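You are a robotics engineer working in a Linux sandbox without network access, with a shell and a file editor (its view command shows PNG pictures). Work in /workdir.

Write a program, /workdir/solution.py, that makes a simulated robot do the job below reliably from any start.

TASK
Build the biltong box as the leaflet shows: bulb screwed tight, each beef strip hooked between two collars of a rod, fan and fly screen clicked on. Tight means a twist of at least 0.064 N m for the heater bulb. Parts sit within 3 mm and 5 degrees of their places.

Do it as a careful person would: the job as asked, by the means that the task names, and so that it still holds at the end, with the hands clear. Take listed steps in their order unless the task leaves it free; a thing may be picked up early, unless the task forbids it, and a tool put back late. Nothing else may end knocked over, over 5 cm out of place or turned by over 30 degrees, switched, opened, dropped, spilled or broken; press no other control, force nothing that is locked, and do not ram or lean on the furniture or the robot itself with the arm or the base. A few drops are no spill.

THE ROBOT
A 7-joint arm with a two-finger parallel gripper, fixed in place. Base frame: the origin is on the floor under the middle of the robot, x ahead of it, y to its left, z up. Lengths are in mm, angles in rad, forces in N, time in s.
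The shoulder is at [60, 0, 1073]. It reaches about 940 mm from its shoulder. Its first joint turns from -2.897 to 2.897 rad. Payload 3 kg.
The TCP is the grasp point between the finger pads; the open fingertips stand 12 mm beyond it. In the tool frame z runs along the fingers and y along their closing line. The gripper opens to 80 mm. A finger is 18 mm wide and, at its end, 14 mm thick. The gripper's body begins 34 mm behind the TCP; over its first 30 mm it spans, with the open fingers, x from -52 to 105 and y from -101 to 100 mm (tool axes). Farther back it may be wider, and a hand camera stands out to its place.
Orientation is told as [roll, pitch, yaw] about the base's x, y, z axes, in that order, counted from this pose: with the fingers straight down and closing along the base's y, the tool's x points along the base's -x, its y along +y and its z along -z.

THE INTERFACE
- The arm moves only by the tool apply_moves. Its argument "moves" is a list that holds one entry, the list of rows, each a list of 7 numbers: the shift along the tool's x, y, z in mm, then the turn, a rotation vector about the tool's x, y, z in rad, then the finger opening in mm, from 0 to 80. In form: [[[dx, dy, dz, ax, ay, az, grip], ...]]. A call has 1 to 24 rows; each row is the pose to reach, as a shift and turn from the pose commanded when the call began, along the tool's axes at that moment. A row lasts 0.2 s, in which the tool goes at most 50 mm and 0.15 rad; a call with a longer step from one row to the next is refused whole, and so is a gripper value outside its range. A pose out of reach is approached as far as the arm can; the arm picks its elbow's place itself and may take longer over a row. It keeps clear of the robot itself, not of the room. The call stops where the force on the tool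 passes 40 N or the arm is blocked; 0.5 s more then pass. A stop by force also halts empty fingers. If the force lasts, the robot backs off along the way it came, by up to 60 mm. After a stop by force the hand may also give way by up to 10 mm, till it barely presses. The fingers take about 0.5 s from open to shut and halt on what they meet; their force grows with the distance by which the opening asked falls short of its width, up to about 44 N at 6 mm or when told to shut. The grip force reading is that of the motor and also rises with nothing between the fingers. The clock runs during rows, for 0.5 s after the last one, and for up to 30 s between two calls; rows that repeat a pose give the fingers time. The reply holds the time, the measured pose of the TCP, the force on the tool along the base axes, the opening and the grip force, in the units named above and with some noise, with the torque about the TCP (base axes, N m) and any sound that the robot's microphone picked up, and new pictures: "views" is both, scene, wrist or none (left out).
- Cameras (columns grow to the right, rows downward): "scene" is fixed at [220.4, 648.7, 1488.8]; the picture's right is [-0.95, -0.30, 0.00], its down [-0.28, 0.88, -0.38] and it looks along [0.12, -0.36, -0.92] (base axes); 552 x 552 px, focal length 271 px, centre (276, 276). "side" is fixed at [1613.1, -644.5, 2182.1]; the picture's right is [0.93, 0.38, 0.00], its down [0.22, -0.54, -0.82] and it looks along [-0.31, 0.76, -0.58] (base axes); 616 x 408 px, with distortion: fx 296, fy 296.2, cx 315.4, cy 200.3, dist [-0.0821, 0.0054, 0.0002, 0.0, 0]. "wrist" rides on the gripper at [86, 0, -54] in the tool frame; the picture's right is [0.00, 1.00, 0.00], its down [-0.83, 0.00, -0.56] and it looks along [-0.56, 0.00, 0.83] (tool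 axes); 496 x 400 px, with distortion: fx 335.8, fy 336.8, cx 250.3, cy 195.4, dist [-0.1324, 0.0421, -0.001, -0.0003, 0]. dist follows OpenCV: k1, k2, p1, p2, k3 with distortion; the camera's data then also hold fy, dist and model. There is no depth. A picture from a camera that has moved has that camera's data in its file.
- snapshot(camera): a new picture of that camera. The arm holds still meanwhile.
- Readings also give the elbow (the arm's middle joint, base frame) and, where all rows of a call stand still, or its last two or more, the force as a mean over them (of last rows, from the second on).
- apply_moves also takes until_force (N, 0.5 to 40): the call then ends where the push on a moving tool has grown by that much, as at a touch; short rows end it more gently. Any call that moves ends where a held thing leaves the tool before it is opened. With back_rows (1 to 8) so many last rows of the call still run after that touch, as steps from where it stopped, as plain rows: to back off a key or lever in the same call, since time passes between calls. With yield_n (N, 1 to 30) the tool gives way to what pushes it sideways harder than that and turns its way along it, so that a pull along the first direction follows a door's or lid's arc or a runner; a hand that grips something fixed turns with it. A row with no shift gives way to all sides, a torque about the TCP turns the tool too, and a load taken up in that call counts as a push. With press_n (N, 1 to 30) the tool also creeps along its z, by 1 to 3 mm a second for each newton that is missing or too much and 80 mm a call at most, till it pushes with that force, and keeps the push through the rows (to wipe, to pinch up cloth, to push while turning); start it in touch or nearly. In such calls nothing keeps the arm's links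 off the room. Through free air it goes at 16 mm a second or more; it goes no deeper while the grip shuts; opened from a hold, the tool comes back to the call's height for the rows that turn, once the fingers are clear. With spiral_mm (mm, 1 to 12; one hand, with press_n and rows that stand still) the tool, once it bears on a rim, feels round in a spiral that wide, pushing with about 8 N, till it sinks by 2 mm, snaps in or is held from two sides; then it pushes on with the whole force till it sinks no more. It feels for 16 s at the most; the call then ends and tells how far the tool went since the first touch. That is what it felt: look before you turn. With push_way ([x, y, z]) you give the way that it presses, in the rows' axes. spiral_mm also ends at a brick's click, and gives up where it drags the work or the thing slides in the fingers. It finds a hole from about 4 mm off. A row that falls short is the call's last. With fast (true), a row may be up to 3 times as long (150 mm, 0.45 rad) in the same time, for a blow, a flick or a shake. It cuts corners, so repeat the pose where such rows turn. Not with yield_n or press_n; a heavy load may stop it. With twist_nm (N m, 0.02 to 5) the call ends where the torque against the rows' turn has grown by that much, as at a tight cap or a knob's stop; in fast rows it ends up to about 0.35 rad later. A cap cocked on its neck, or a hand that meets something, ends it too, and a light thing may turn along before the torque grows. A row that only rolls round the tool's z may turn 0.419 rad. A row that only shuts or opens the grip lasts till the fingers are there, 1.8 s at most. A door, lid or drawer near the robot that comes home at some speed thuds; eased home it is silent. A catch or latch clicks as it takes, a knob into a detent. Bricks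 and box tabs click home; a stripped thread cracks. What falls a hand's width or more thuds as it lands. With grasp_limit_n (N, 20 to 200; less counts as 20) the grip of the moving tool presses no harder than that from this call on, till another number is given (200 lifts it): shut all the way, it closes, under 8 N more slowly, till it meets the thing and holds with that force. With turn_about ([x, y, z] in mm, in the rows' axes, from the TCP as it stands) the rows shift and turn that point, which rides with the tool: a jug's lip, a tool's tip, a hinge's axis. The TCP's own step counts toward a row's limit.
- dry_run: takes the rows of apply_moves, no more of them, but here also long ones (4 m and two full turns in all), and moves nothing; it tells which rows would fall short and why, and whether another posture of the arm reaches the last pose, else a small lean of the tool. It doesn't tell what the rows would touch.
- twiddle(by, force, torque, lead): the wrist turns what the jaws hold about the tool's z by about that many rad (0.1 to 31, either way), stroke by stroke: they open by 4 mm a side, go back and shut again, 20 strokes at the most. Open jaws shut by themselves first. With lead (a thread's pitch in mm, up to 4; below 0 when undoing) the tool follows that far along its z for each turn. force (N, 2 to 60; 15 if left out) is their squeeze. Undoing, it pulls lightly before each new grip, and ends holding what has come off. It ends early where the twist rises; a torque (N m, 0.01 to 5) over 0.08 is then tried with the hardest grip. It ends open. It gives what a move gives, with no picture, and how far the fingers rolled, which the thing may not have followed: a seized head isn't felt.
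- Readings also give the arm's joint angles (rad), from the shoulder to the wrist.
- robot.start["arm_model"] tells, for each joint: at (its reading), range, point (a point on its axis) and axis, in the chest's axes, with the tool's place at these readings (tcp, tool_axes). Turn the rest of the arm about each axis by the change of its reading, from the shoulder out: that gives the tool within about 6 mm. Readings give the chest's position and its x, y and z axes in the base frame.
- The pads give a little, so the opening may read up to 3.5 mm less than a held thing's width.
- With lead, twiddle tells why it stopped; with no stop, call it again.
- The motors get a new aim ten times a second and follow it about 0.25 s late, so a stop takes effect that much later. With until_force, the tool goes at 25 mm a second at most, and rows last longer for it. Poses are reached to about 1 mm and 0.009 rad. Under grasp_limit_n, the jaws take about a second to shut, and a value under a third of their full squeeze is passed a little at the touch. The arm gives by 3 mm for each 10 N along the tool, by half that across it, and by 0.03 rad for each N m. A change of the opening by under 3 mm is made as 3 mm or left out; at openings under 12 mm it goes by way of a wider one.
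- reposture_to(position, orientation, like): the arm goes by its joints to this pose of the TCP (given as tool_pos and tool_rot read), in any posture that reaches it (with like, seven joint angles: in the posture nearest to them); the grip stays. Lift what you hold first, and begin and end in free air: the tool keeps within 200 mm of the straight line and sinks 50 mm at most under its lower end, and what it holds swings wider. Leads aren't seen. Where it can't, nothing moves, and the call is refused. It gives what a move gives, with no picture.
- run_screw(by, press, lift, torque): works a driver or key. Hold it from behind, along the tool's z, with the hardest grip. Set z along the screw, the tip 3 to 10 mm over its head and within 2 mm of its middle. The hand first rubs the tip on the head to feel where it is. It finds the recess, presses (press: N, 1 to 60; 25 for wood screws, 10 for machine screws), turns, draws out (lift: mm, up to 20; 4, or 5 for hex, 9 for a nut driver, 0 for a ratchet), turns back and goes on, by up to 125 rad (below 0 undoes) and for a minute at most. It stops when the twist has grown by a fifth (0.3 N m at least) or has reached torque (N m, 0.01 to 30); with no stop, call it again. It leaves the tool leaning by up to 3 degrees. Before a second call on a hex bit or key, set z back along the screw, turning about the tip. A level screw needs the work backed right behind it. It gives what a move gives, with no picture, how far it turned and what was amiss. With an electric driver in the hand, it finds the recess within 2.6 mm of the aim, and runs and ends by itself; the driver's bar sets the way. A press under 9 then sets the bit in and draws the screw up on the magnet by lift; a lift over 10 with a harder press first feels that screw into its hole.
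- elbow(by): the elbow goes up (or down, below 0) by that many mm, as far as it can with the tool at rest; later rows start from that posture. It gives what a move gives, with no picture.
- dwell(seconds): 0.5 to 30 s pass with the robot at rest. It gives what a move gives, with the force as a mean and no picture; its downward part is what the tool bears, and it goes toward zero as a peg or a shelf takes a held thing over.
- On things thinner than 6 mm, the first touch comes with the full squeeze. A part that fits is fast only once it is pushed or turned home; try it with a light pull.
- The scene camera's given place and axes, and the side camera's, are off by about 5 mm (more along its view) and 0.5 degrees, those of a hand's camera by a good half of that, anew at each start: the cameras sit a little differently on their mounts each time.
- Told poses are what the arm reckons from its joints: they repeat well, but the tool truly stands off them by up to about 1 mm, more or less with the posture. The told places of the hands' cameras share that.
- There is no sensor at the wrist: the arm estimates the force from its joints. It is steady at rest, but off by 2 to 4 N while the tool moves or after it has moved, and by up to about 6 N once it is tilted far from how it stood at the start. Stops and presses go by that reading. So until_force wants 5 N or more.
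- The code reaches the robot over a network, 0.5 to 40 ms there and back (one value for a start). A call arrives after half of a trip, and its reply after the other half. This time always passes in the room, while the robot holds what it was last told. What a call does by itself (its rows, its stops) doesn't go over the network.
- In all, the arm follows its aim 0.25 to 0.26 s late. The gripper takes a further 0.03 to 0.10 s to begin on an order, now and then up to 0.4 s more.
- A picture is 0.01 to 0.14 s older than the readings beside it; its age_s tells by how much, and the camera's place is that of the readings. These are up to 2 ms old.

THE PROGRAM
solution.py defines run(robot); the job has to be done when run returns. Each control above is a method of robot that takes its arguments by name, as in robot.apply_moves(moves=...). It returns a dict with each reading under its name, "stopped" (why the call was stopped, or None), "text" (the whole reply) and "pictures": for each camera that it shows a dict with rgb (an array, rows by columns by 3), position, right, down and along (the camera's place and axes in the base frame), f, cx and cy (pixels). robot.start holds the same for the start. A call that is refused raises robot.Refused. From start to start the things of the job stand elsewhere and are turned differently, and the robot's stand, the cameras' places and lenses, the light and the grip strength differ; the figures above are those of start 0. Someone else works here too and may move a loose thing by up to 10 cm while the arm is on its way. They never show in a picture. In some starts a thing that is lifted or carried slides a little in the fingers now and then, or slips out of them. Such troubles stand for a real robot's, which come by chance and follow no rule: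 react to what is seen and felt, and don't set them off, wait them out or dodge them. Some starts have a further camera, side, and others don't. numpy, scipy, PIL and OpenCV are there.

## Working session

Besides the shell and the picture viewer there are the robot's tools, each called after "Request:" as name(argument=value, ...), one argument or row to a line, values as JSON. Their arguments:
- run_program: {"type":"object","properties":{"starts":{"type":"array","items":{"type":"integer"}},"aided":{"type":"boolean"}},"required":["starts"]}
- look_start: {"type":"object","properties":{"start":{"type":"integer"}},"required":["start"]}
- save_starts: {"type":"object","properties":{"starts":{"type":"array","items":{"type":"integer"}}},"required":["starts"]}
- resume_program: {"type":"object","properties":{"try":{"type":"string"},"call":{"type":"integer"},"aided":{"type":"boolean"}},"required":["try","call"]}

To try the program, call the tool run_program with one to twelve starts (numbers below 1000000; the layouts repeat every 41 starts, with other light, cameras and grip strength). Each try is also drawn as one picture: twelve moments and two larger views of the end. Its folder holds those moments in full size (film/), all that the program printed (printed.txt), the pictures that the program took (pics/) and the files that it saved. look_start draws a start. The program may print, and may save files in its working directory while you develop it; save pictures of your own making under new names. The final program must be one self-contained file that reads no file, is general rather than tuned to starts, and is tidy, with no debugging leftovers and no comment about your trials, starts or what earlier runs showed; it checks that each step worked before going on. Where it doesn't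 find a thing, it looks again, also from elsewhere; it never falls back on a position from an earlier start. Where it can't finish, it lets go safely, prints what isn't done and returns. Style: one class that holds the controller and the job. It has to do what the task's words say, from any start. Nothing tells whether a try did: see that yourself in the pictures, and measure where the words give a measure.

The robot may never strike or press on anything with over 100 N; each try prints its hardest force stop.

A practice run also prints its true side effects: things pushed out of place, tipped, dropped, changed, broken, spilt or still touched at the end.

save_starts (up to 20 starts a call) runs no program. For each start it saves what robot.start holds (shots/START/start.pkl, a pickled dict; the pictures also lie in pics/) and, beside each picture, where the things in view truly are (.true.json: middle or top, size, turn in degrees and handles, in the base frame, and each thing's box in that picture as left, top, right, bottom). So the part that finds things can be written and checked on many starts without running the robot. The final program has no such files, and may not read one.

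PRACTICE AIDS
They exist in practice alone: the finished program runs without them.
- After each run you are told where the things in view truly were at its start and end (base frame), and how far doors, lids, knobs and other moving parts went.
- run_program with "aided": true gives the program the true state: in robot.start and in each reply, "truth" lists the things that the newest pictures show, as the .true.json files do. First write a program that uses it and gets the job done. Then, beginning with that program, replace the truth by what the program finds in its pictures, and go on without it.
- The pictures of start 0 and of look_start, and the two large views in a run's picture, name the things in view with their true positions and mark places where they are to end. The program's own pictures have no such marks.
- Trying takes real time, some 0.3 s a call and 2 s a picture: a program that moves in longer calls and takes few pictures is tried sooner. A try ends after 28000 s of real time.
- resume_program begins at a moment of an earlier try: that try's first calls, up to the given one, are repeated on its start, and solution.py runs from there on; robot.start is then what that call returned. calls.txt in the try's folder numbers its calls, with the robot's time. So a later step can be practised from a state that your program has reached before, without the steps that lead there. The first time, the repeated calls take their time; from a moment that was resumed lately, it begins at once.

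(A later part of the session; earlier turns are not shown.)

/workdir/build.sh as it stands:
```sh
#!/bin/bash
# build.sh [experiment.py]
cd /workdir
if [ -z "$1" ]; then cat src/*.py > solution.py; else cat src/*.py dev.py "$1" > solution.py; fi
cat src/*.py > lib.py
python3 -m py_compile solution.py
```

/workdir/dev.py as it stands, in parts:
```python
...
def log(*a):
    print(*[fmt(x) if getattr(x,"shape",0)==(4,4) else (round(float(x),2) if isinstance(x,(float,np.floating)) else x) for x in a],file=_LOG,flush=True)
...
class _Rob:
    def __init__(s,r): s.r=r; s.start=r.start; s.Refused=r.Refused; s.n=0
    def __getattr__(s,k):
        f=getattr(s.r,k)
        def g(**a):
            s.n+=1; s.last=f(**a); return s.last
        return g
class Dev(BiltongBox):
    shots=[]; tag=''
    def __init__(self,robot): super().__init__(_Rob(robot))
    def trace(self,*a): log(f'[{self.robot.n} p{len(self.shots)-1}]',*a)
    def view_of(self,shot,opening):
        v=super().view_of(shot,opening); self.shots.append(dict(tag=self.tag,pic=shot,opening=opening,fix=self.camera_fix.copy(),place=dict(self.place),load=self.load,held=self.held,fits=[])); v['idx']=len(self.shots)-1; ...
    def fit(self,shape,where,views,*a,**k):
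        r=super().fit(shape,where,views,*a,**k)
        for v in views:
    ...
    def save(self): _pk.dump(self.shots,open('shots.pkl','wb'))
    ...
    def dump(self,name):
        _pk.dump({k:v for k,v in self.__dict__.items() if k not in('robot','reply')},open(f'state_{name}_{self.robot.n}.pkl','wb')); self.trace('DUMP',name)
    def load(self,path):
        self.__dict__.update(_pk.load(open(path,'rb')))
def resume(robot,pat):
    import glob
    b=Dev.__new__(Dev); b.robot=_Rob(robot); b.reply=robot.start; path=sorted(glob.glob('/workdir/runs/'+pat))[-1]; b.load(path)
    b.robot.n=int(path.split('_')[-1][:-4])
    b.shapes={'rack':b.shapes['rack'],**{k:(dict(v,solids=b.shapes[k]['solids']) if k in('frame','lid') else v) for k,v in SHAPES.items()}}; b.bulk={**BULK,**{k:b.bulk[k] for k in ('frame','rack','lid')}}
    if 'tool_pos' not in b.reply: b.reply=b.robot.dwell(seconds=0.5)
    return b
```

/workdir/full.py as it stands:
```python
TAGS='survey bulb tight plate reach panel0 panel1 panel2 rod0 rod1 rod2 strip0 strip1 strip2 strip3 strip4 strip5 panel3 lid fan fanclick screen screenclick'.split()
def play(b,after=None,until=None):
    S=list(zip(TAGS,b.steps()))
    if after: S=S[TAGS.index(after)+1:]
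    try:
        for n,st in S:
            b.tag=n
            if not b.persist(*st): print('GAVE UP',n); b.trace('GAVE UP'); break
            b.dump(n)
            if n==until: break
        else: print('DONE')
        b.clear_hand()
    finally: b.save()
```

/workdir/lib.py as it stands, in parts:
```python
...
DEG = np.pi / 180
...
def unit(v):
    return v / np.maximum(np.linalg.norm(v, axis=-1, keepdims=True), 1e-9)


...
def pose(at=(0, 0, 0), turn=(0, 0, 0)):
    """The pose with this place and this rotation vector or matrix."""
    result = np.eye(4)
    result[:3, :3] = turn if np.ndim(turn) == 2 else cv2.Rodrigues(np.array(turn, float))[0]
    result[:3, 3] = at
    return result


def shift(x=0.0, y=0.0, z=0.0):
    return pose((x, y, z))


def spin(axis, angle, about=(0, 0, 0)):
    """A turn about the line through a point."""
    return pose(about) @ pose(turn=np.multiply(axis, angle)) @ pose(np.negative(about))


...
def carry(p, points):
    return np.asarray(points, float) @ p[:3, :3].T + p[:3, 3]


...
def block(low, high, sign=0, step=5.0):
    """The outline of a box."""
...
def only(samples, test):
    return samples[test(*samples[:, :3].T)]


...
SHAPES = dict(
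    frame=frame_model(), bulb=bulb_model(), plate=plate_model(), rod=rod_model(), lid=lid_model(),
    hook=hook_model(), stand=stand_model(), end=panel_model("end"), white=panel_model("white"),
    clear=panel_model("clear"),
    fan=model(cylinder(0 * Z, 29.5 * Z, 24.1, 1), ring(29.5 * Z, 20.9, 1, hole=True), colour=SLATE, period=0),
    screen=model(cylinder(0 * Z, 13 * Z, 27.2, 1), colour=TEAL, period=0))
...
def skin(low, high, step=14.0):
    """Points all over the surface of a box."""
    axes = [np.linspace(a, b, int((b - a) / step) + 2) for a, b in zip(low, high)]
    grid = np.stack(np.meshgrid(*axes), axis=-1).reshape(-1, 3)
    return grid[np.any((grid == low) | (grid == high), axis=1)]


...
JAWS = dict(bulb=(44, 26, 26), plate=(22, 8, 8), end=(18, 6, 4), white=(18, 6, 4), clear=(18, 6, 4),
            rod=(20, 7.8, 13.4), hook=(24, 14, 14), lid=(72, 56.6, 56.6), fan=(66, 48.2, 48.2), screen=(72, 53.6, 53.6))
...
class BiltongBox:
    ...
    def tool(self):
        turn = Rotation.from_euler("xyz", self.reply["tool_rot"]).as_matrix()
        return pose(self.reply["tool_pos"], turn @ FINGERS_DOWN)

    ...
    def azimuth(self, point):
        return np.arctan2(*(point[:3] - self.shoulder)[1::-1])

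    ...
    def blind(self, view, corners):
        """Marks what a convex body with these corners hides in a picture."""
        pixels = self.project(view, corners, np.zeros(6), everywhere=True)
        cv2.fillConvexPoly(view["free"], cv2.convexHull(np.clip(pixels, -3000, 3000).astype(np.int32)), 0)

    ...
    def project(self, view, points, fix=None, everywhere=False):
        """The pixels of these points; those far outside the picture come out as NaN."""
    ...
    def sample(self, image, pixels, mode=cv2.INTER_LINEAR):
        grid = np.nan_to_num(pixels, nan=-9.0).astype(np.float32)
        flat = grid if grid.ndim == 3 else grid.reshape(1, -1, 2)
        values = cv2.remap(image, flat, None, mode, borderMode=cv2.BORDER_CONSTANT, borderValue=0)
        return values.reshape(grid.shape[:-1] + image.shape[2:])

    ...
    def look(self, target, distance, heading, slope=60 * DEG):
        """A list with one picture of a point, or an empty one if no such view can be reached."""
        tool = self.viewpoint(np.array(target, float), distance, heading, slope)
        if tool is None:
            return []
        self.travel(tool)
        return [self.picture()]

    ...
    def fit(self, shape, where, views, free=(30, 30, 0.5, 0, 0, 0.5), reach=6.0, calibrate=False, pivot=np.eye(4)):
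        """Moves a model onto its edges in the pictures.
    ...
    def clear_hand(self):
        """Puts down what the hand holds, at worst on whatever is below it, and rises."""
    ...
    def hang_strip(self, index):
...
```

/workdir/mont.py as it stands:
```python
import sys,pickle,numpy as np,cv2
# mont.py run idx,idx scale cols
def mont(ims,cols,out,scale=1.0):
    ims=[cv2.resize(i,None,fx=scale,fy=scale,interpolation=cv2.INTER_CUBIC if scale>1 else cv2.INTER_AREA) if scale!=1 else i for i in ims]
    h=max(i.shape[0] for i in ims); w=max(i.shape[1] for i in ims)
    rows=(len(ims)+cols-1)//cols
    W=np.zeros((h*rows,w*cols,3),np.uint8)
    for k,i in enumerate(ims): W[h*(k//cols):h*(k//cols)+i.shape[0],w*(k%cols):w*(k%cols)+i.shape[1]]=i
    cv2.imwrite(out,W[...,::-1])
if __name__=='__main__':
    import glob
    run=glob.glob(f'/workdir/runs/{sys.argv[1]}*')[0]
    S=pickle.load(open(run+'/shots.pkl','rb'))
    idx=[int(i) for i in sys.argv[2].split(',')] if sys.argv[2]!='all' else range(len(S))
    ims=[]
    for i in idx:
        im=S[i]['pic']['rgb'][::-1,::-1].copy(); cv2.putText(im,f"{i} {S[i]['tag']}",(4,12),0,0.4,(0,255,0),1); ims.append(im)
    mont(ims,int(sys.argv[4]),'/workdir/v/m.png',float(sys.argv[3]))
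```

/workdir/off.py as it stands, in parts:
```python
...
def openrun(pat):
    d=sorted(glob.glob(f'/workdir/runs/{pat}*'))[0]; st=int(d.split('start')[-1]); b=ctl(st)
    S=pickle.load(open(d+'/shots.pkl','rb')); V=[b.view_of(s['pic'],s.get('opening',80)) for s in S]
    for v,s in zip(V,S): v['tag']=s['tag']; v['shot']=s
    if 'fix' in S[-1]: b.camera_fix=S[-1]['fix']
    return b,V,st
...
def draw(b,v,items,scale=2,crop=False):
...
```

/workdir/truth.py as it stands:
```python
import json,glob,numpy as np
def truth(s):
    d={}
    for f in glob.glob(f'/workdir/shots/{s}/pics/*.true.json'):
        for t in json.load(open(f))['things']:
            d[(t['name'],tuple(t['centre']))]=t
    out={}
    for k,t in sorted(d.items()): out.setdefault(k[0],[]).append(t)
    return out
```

View /workdir/v/m.png

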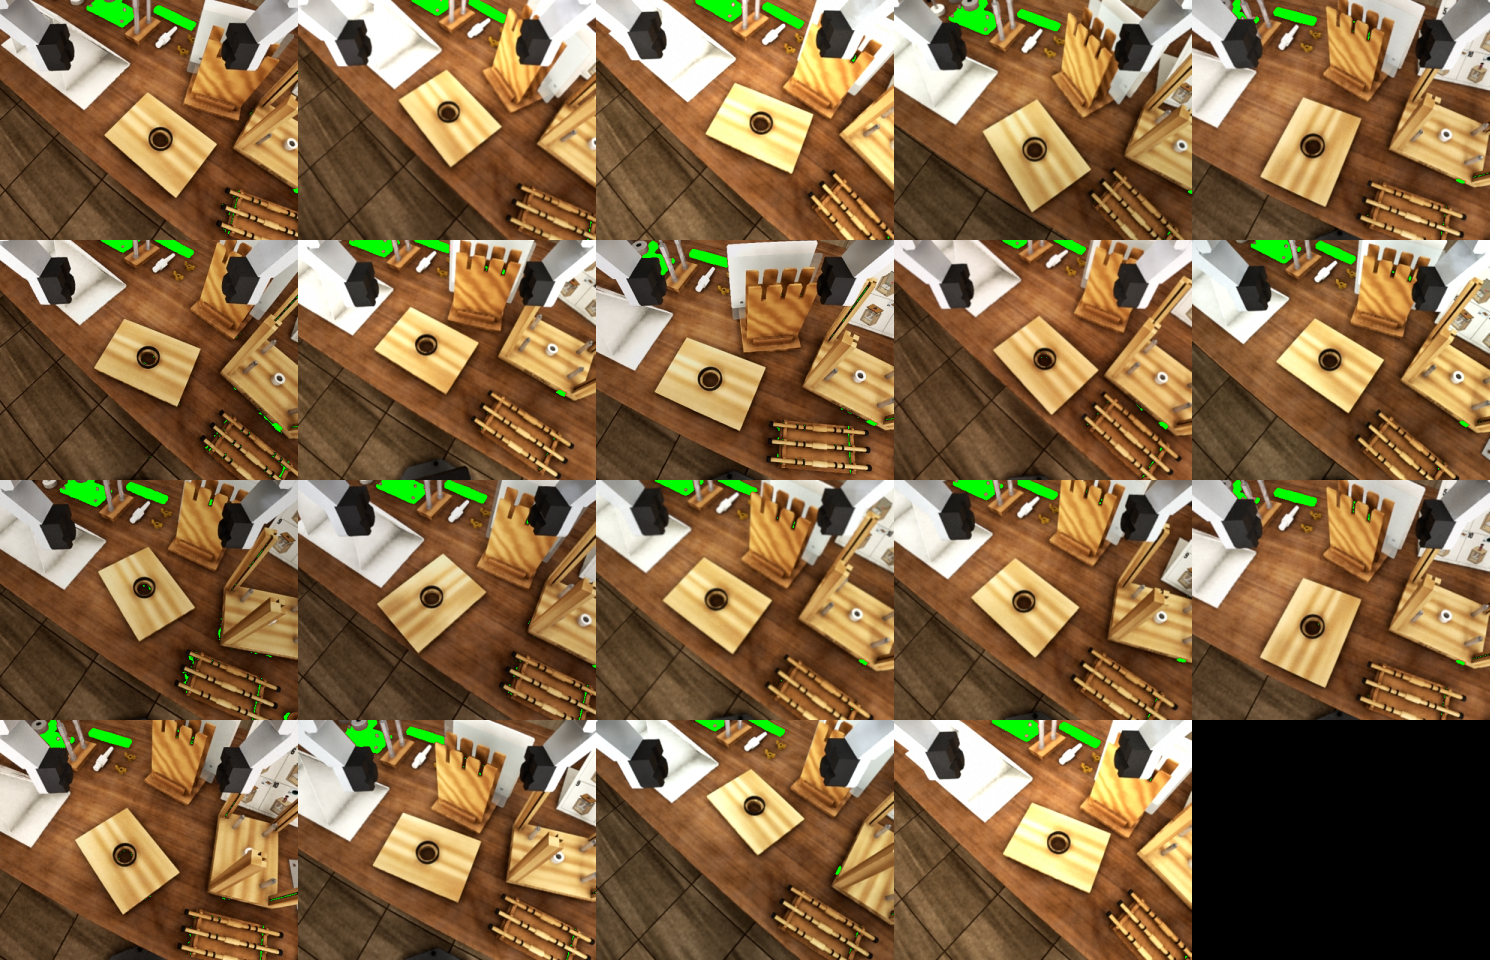

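```bash
cd /workdir; python3 - <<'EOF'
s=open('dev.py').read()
s=s.replace('''        def g(**a):
            s.n+=1; s.last=f(**a); return s.last
''','''        def g(**a):
            s.n+=1
            if k=='apply_moves' and s.drops and s.b.load==s.drops[0][0] and np.abs(np.array(a['moves'][0])[:,:6]).max()>1e-3:
                rows=a['moves'][0]; left=s.drops[0][1]
                if left<len(rows):
                    rows=[list(r) for r in rows[:left+2]]
                    for r in rows[left:]: r[6]=JAWS[s.b.load][0]
                    s.drops.pop(0); s.last=dict(f(**dict(a,moves=[rows])),stopped='DROPPED: the held thing left the tool'); return s.last
                s.drops[0]=(s.drops[0][0],left-len(rows))
            s.last=f(**a); return s.last
''').replace("s.n=0\n","s.n=0; s.drops=[]\n")
s=s.replace("def __init__(self,robot): super().__init__(_Rob(robot))","def __init__(self,robot): super().__init__(_Rob(robot)); self.robot.b=self")
s=s.replace("b.robot=_Rob(robot); b.reply","b.robot=_Rob(robot); b.robot.b=b; b.reply")
open('dev.py','w').write(s)
EOF
cat full.py > e3.py; cat >> e3.py <<'EOF'
def run(robot):
    b=resume(robot,'038_start16/state_rod2*'); out=[]
    try:
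        for k,n in enumerate((16,20,23,26,29,32)):
            b.tag=f'drop{k}'; b.robot.drops=[('hook',n)]; b.goal=None
            try: b.hang_strip(k); log('no drop')
            except Trouble as e: log(e)
            log('at',b.tool); b.grip=80.
            b.clear_hand()
            mid=np.r_[b.tool[:2,3],790]
            for turn in (-25,30,100,-80,170): b.look(mid,420,b.azimuth(mid)+turn*DEG,65*DEG)
            T={tuple(t['centre']):t for t in b.robot.last['truth'] if 'beef' in t['name']}
            log(k,list(T)); b.dump(f'drop{k}')
    finally: b.save()
EOF
./build.sh e3.py; ls runs/038_start16/state_*
```

```text
runs/038_start16/state_bulb_65.pkl
runs/038_start16/state_fan_576.pkl
runs/038_start16/state_fanclick_592.pkl
runs/038_start16/state_lid_554.pkl
runs/038_start16/state_panel0_197.pkl
runs/038_start16/state_panel1_221.pkl
runs/038_start16/state_panel2_246.pkl
runs/038_start16/state_panel3_532.pkl
runs/038_start16/state_plate_173.pkl
runs/038_start16/state_reach_173.pkl
runs/038_start16/state_rod0_271.pkl
runs/038_start16/state_rod1_295.pkl
runs/038_start16/state_rod2_331.pkl
runs/038_start16/state_screen_614.pkl
runs/038_start16/state_screenclick_630.pkl
runs/038_start16/state_strip0_360.pkl
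runs/038_start16/state_strip1_391.pkl
runs/038_start16/state_strip2_420.pkl
runs/038_start16/state_strip3_449.pkl
runs/038_start16/state_strip4_478.pkl
runs/038_start16/state_strip5_507.pkl
runs/038_start16/state_survey_42.pkl
runs/038_start16/state_tight_134.pkl
```

Request:
resume_program(
  try="runs/038_start16",
  call=331,
  aided=true,
)

```text
start 16: the program ran to its end; ended at 1083 s after 203 calls; force stops 0; side effects: none; picture: runs/039_start16/film.png
truly, at the start (base frame, mm): biltong box frame middle [462.0, 359.0, 852.0], turned 148.0 degrees; drip plate middle [627.0, 205.0, 749.0], turned 52.0 degrees; notched end panel middle [282.0, 558.0, 852.0], turned -50.0 degrees; notched end panel middle [312.0, 584.0, 852.0], turned -50.0 degrees; clear front panel middle [343.0, 610.0, 852.0], turned -50.0 degrees; white back panel middle [374.0, 635.0, 852.0], turned -50.0 degrees; hanging rod middle [322.0, 191.0, 758.0], turned -47.0 degrees; hanging rod middle [348.0, 216.0, 758.0], turned -47.0 degrees; hanging rod middle [374.0, 241.0, 758.0], turned -47.0 degrees; hooked beef strip middle [652.0, 55.0, 828.0], turned 43.0 degrees; hooked beef strip middle [679.0, 80.0, 828.0], turned 43.0 degrees; hooked beef strip middle [705.0, 106.0, 828.0], turned 43.0 degrees; hooked beef strip middle [732.0, 131.0, 828.0], turned 43.0 degrees; hooked beef strip middle [759.0, 156.0, 828.0], turned 43.0 degrees; hooked beef strip middle [786.0, 182.0, 828.0], turned 43.0 degrees; biltong box lid middle [170.0, 473.0, 754.0], turned 139.0 degrees
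truly, at the end (base frame, mm): biltong box frame middle [461.0, 360.0, 852.0], turned 148.0 degrees; drip plate middle [460.0, 358.0, 823.0], turned 148.0 degrees; notched end panel middle [377.0, 411.0, 864.0], turned -122.0 degrees; notched end panel middle [544.0, 305.0, 864.0], turned -122.0 degrees; clear front panel middle [343.0, 610.0, 852.0], turned -50.0 degrees; white back panel middle [423.0, 300.0, 864.0], turned 148.0 degrees; hanging rod middle [441.0, 327.0, 932.0], turned -32.0 degrees; hanging rod middle [461.0, 359.0, 932.0], turned 148.0 degrees; hanging rod middle [481.0, 387.0, 932.0], turned -32.0 degrees; hooked beef strip middle [595.0, 115.0, 753.0], turned 44.0 degrees; hooked beef strip middle [588.0, 284.0, 757.0], turned 7.0 degrees; hooked beef strip middle [660.0, 259.0, 748.0], turned -166.0 degrees; hooked beef strip middle [505.0, 356.0, 825.0], turned -146.0 degrees; hooked beef strip middle [386.0, 358.0, 947.0], turned -27.0 degrees; hooked beef strip middle [528.0, 447.0, 761.0], turned -15.0 degrees; biltong box lid middle [170.0, 473.0, 754.0], turned 139.0 degrees
```

```bash
cd /workdir; grep -E "^(at|[0-9] |no drop)" runs/039_start16/log.txt | cut -c1-330; grep DUMP runs/039_start16/log.txt; python3 - <<'EOF'
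import pickle
S=pickle.load(open('/workdir/runs/039_start16/shots.pkl','rb')); print([(i,s['tag']) for i,s in enumerate(S)][-12:])
EOF
python3 mont.py 039_start16 all 0.4 7
```

```text
at [ 632.   101.8 1108.9] yaw -144.93 z [-0.0125, 0.0108, -0.9999]
0 [(595.0, 115.0, 753.0), (679.0, 80.0, 828.0), (705.0, 106.0, 828.0), (732.0, 131.0, 828.0), (759.0, 156.0, 828.0), (786.0, 182.0, 828.0)]
at [ 575.3  255.6 1108.6] yaw -171.12 z [-0.0085, 0.0088, -0.9999]
1 [(595.0, 115.0, 753.0), (588.0, 284.0, 757.0), (705.0, 106.0, 828.0), (732.0, 131.0, 828.0), (759.0, 156.0, 828.0), (786.0, 182.0, 828.0)]
at [ 501.9  341.7 1109.8] yaw 168.20 z [-0.0082, 0.0048, -1.0]
2 [(595.0, 115.0, 753.0), (588.0, 284.0, 757.0), (660.0, 259.0, 748.0), (732.0, 131.0, 828.0), (759.0, 156.0, 828.0), (786.0, 182.0, 828.0)]
at [ 410.1  390.9 1109.1] yaw 147.11 z [0.0061, 0.002, -1.0]
3 [(595.0, 115.0, 753.0), (588.0, 284.0, 757.0), (660.0, 259.0, 748.0), (505.0, 356.0, 825.0), (759.0, 156.0, 828.0), (786.0, 182.0, 828.0)]
at [ 431.7  406.9 1109.3] yaw 147.40 z [-0.0011, -0.0017, -1.0]
4 [(595.0, 115.0, 753.0), (588.0, 284.0, 757.0), (660.0, 259.0, 748.0), (505.0, 356.0, 825.0), (386.0, 358.0, 947.0), (786.0, 182.0, 828.0)]
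at [ 525.3  378.3 1109.5] yaw 147.23 z [-0.0033, -0.0014, -1.0]
5 [(595.0, 115.0, 753.0), (588.0, 284.0, 757.0), (660.0, 259.0, 748.0), (505.0, 356.0, 825.0), (386.0, 358.0, 947.0), (528.0, 447.0, 761.0)]
[363 p6] DUMP drop0
[396 p13] DUMP drop1
[429 p20] DUMP drop2
[462 p27] DUMP drop3
[498 p35] DUMP drop4
[534 p43] DUMP drop5
[(32, 'drop4'), (33, 'drop4'), (34, 'drop4'), (35, 'drop4'), (36, 'drop5'), (37, 'drop5'), (38, 'drop5'), (39, 'drop5'), (40, 'drop5'), (41, 'drop5'), (42, 'drop5'), (43, 'drop5')]
```

View /workdir/v/m.png

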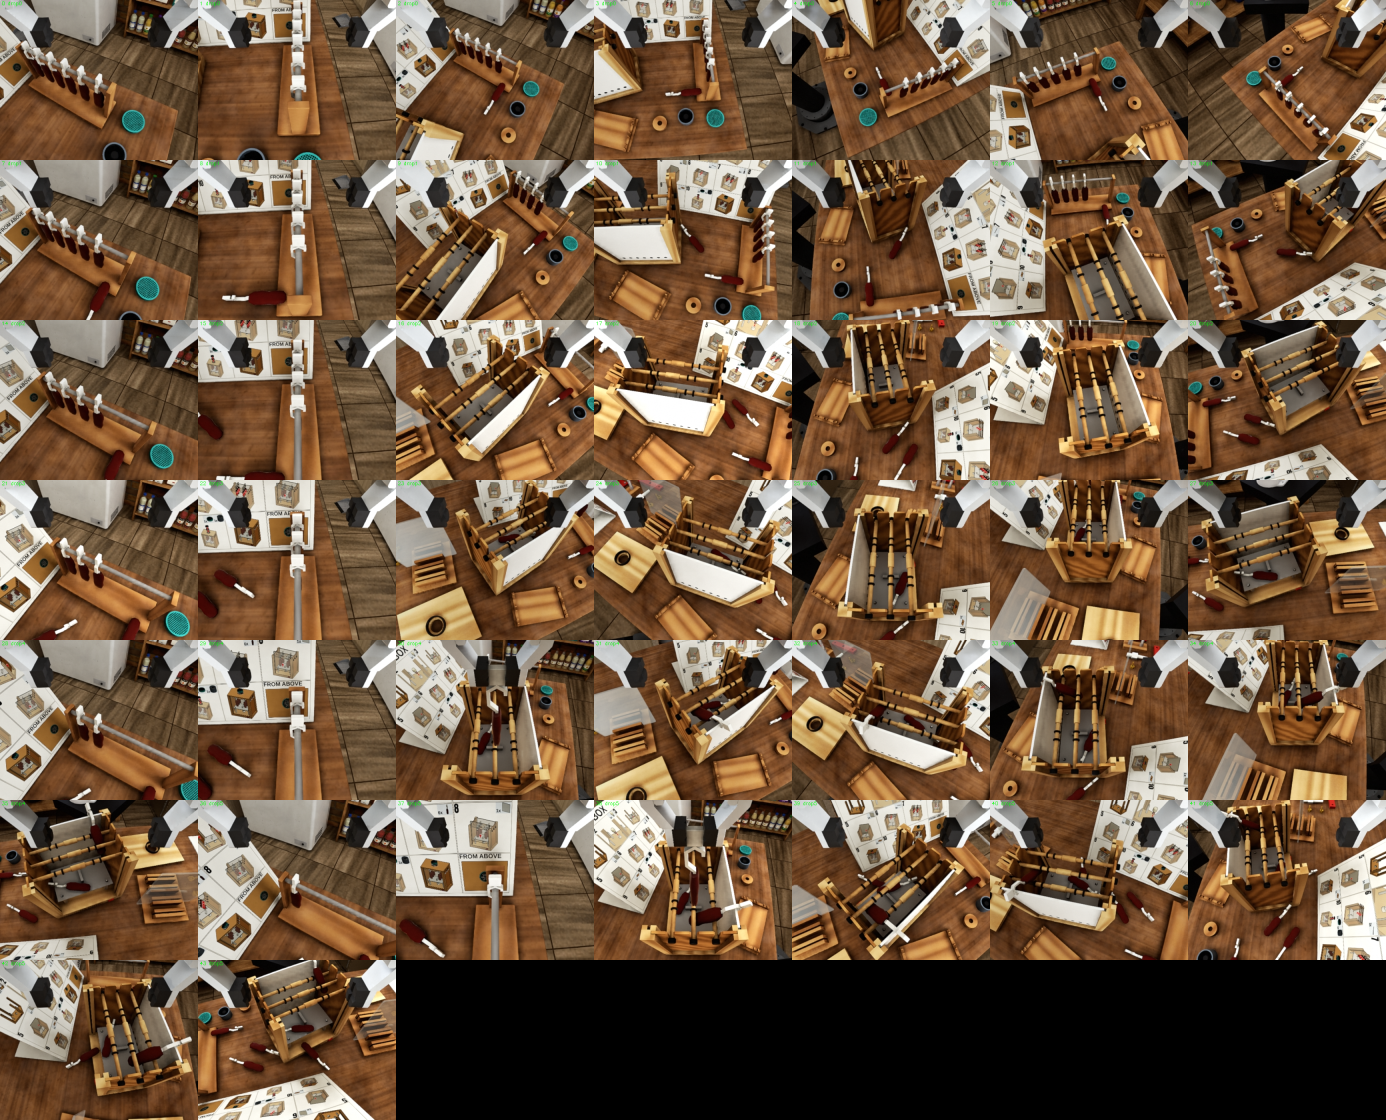

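```bash
cd /workdir; cat > t24.py <<'EOF'
from off import *
from scipy import ndimage
import time
def strip_model():
    hook=SHAPES['hook']
    return dict(hook,edges=np.vstack([hook['edges'],only(block((-12,-4,29),(12,4,104),-1,2),lambda x,y,z:(z>36)&(z<96)|(z==29)&(abs(x)<7))]),solids=np.vstack([hook['solids'],[[(-11,-4,30),(11,4,103)]]]))
SH=strip_model()
def lumps(b,views,middle):
    grid=np.stack(np.meshgrid(*(np.arange(-260,261,4.0)+c for c in middle[:2]),np.arange(4,240,4.0)+b.table),-1)
    votes=0
    for v in views:
        red,green,_=np.moveaxis(v['rgb'],2,0)
        meat=((red-green)/(red+green+10)>0.42)*v['free']
        votes=votes+b.sample(meat,b.project(v,grid.reshape(len(grid),-1,3)),cv2.INTER_NEAREST).reshape(grid.shape[:3])
    for least in range(votes.max(),1,-1):
        labels,count=ndimage.label(votes>=least)
        for label in np.flatnonzero(np.bincount(labels.ravel())[1:]>70)+1:
            cloud=grid[labels==label]; c=cloud.mean(0); _,s,A=np.linalg.svd(cloud-c,full_matrices=False)
            yield least,len(cloud),c,A[0],s/np.sqrt(len(cloud))
def fitlump(b,views,c,axis):
    side=unit(np.cross(axis,[0.01,0.02,1]))
    G=[pose(c,np.c_[side,np.cross(s*axis,side),s*axis])@spin(Z,r*np.pi/4)@shift(z=-66) for s in(1,-1) for r in range(8)]
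    F=[b.fit(SH,g,views,(6,6,8,.2,.2,.3),12,pivot=shift(z=80)) for g in G]
    return F
if __name__=='__main__':
  b,V,st=openrun('039_start16'); ims=[]
  T=np.array([(595.0, 115.0, 753.0), (588.0, 284.0, 757.0), (660.0, 259.0, 748.0), (505.0, 356.0, 825.0), (386.0, 358.0, 947.0), (528.0, 447.0, 761.0)])
  for k in range(6):
    views=[v for v in V if v['tag']==f'drop{k}'][-5:]; S=views[0]['shot']['place']['stand']
    for v in views:
        for j in range(k+1,6): b.blind(v,carry(S@shift(x=37*j-92.5),skin((-17,-12,24),(17,12,108),500)))
    t=time.time(); L=list(lumps(b,views,T[k]+[60,-50,0])); print('drop',k,round(time.time()-t,1))
    for least,n,c,axis,s in L:
        d=np.linalg.norm(T-c,axis=1)
        if d.argmin()!=k and d.min()<45: continue
        print('  ',least,n,c,axis,s,end=' ')
        if d[k]<45 and not any(i[0]==k for i in ims):
            t=time.time(); F=fitlump(b,views,c,axis); w,q=max(F,key=lambda p:p[1]); print(np.array([f[1] for f in F]),carry(w,88*Z)-T[k],round(time.time()-t,1),end='')
            ims+=[(k,draw(b,v,[(SH,w)],2,230)) for v in views]
        print()
  mont([i[1] for i in ims],5,'v/m.png',1)
EOF
python3 t24.py
```

```text
drop 0 0.5
   5 392 [607.78 103.02 759.77] [-0.59  0.59 -0.55] [12.91  8.87  5.15] [0.65 0.62 0.23 0.51 0.48 0.49 0.25 0.61 0.27 0.24 0.21 0.24 0.27 0.27 0.19 0.27] [ 1.06 -0.34  0.71] 1.4
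   4 589 [609.85 101.01 762.55] [-0.56  0.52 -0.64] [14.39 11.41  5.46] 
   3 1071 [611.87  96.35 768.18] [ 0.02 -0.25  0.97] [17.92 15.72  6.27] 
   2 1934 [610.94  97.86 778.42] [ 0.16 -0.01 -0.99] [22.62 16.49  9.64] 
drop 1 0.5
   3 549 [591.46 260.67 757.23] [-0.14  0.98  0.13] [16.93  9.65  5.33] [0.44 0.44 0.24 0.32 0.35 0.33 0.19 0.46 0.2  0.22 0.14 0.18 0.19 0.22 0.17 0.19] [ 1.05 -0.63  0.78] 1.4
   2 148 [554.27 207.38 895.73] [-0.22  0.5   0.84] [16.78  4.59  3.25] 
   2 1171 [595.14 258.12 769.  ] [ 0.28 -0.42  0.86] [19.3  16.23  6.33] 
drop 2 0.4
   3 467 [651.69 281.08 754.42] [ 0.25 -0.97  0.02] [17.08  8.88  5.14] [0.43 0.43 0.24 0.42 0.38 0.34 0.24 0.43 0.21 0.19 0.17 0.2  0.21 0.19 0.2  0.21] [-0.94 -1.24  1.5 ] 1.3
   2 88 [640.91 251.77 961.09] [ 0.14 -0.68 -0.72] [10.45  4.96  2.48] 
   2 1107 [652.26 282.82 770.17] [-0.07  0.33  0.94] [20.56 15.96  6.12] 
drop 3 0.5
   5 139 [490.29 380.27 829.64] [-0.67  0.75 -0.01] [12.76  7.88  2.36] [0.32 0.3  0.21 0.34 0.32 0.3  0.21 0.28 0.33 0.37 0.28 0.29 0.38 0.3  0.21 0.3 ] [0.2  0.05 1.58] 1.4
   4 402 [490.41 377.4  827.36] [-0.61  0.79 -0.07] [15.29 10.18  3.85] 
   3 844 [489.13 375.41 828.03] [-0.57  0.34  0.75] [18.58 14.49  5.36] 
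   2 143 [632.52 325.64 833.93] [-0.18  0.04  0.98] [24.82  6.47  2.47] 
   2 2686 [492.95 378.52 813.92] [-0.32 -0.17  0.93] [35.12 16.48 12.94] 
   2 160 [323.32 543.58 785.23] [-0.41  0.4  -0.82] [18.51  7.67  4.06] 
drop 4 0.6
   5 202 [394.08 370.1  938.75] [ 0.34  0.59 -0.73] [11.12  5.81  4.73] [0.24 0.23 0.15 0.21 0.23 0.23 0.16 0.21 0.34 0.27 0.17 0.24 0.26 0.21 0.17 0.23] [0.13 0.31 3.09] 1.3
   4 347 [395.35 370.11 939.65] [ 0.2   0.51 -0.84] [13.02  7.96  5.33] 
   3 616 [395.31 370.69 940.09] [-0.11 -0.45  0.89] [18.03  8.65  6.8 ] 
   2 82 [587.32 269.17 858.63] [ 0.31  0.23 -0.92] [11.34  5.28  2.72] 
   2 78 [586.67 284.31 937.49] [0.03 0.57 0.82] [12.69  3.45  2.79] 
   2 104 [641.35 313.5  833.54] [-0.36  0.24  0.9 ] [14.46  5.63  2.71] 
   2 1864 [397.54 373.02 926.03] [-0.26 -0.17  0.95] [29.97 15.45 11.96] 
   2 83 [310.05 537.11 757.83] [-0.19  0.1  -0.98] [9.99 6.87 3.03] 
drop 5 0.5
   4 104 [526.42 433.   769.73] [ 0.2   0.38 -0.9 ] [13.88  5.18  2.26] [0.14 0.18 0.17 0.17 0.19 0.14 0.17 0.2  0.18 0.12 0.13 0.12 0.15 0.15 0.15 0.17] [ 2.5  -7.49 -4.28] 1.3
   3 707 [522.27 423.65 767.6 ] [-0.26 -0.69  0.68] [16.84 14.12  5.64] 
   2 120 [567.43 141.17 838.83] [ 0.19  0.   -0.98] [21.21  4.74  3.26] 
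   2 3896 [502.13 396.22 802.89] [ 0.34  0.37 -0.86] [43.97 21.23 12.84] 
   2 252 [437.49 390.06 753.49] [-0.37 -0.92 -0.15] [13.05  8.26  5.01] 
   2 97 [511.18 385.45 863.59] [-0.17  0.39 -0.9 ] [8.89 5.3  3.66] 
```

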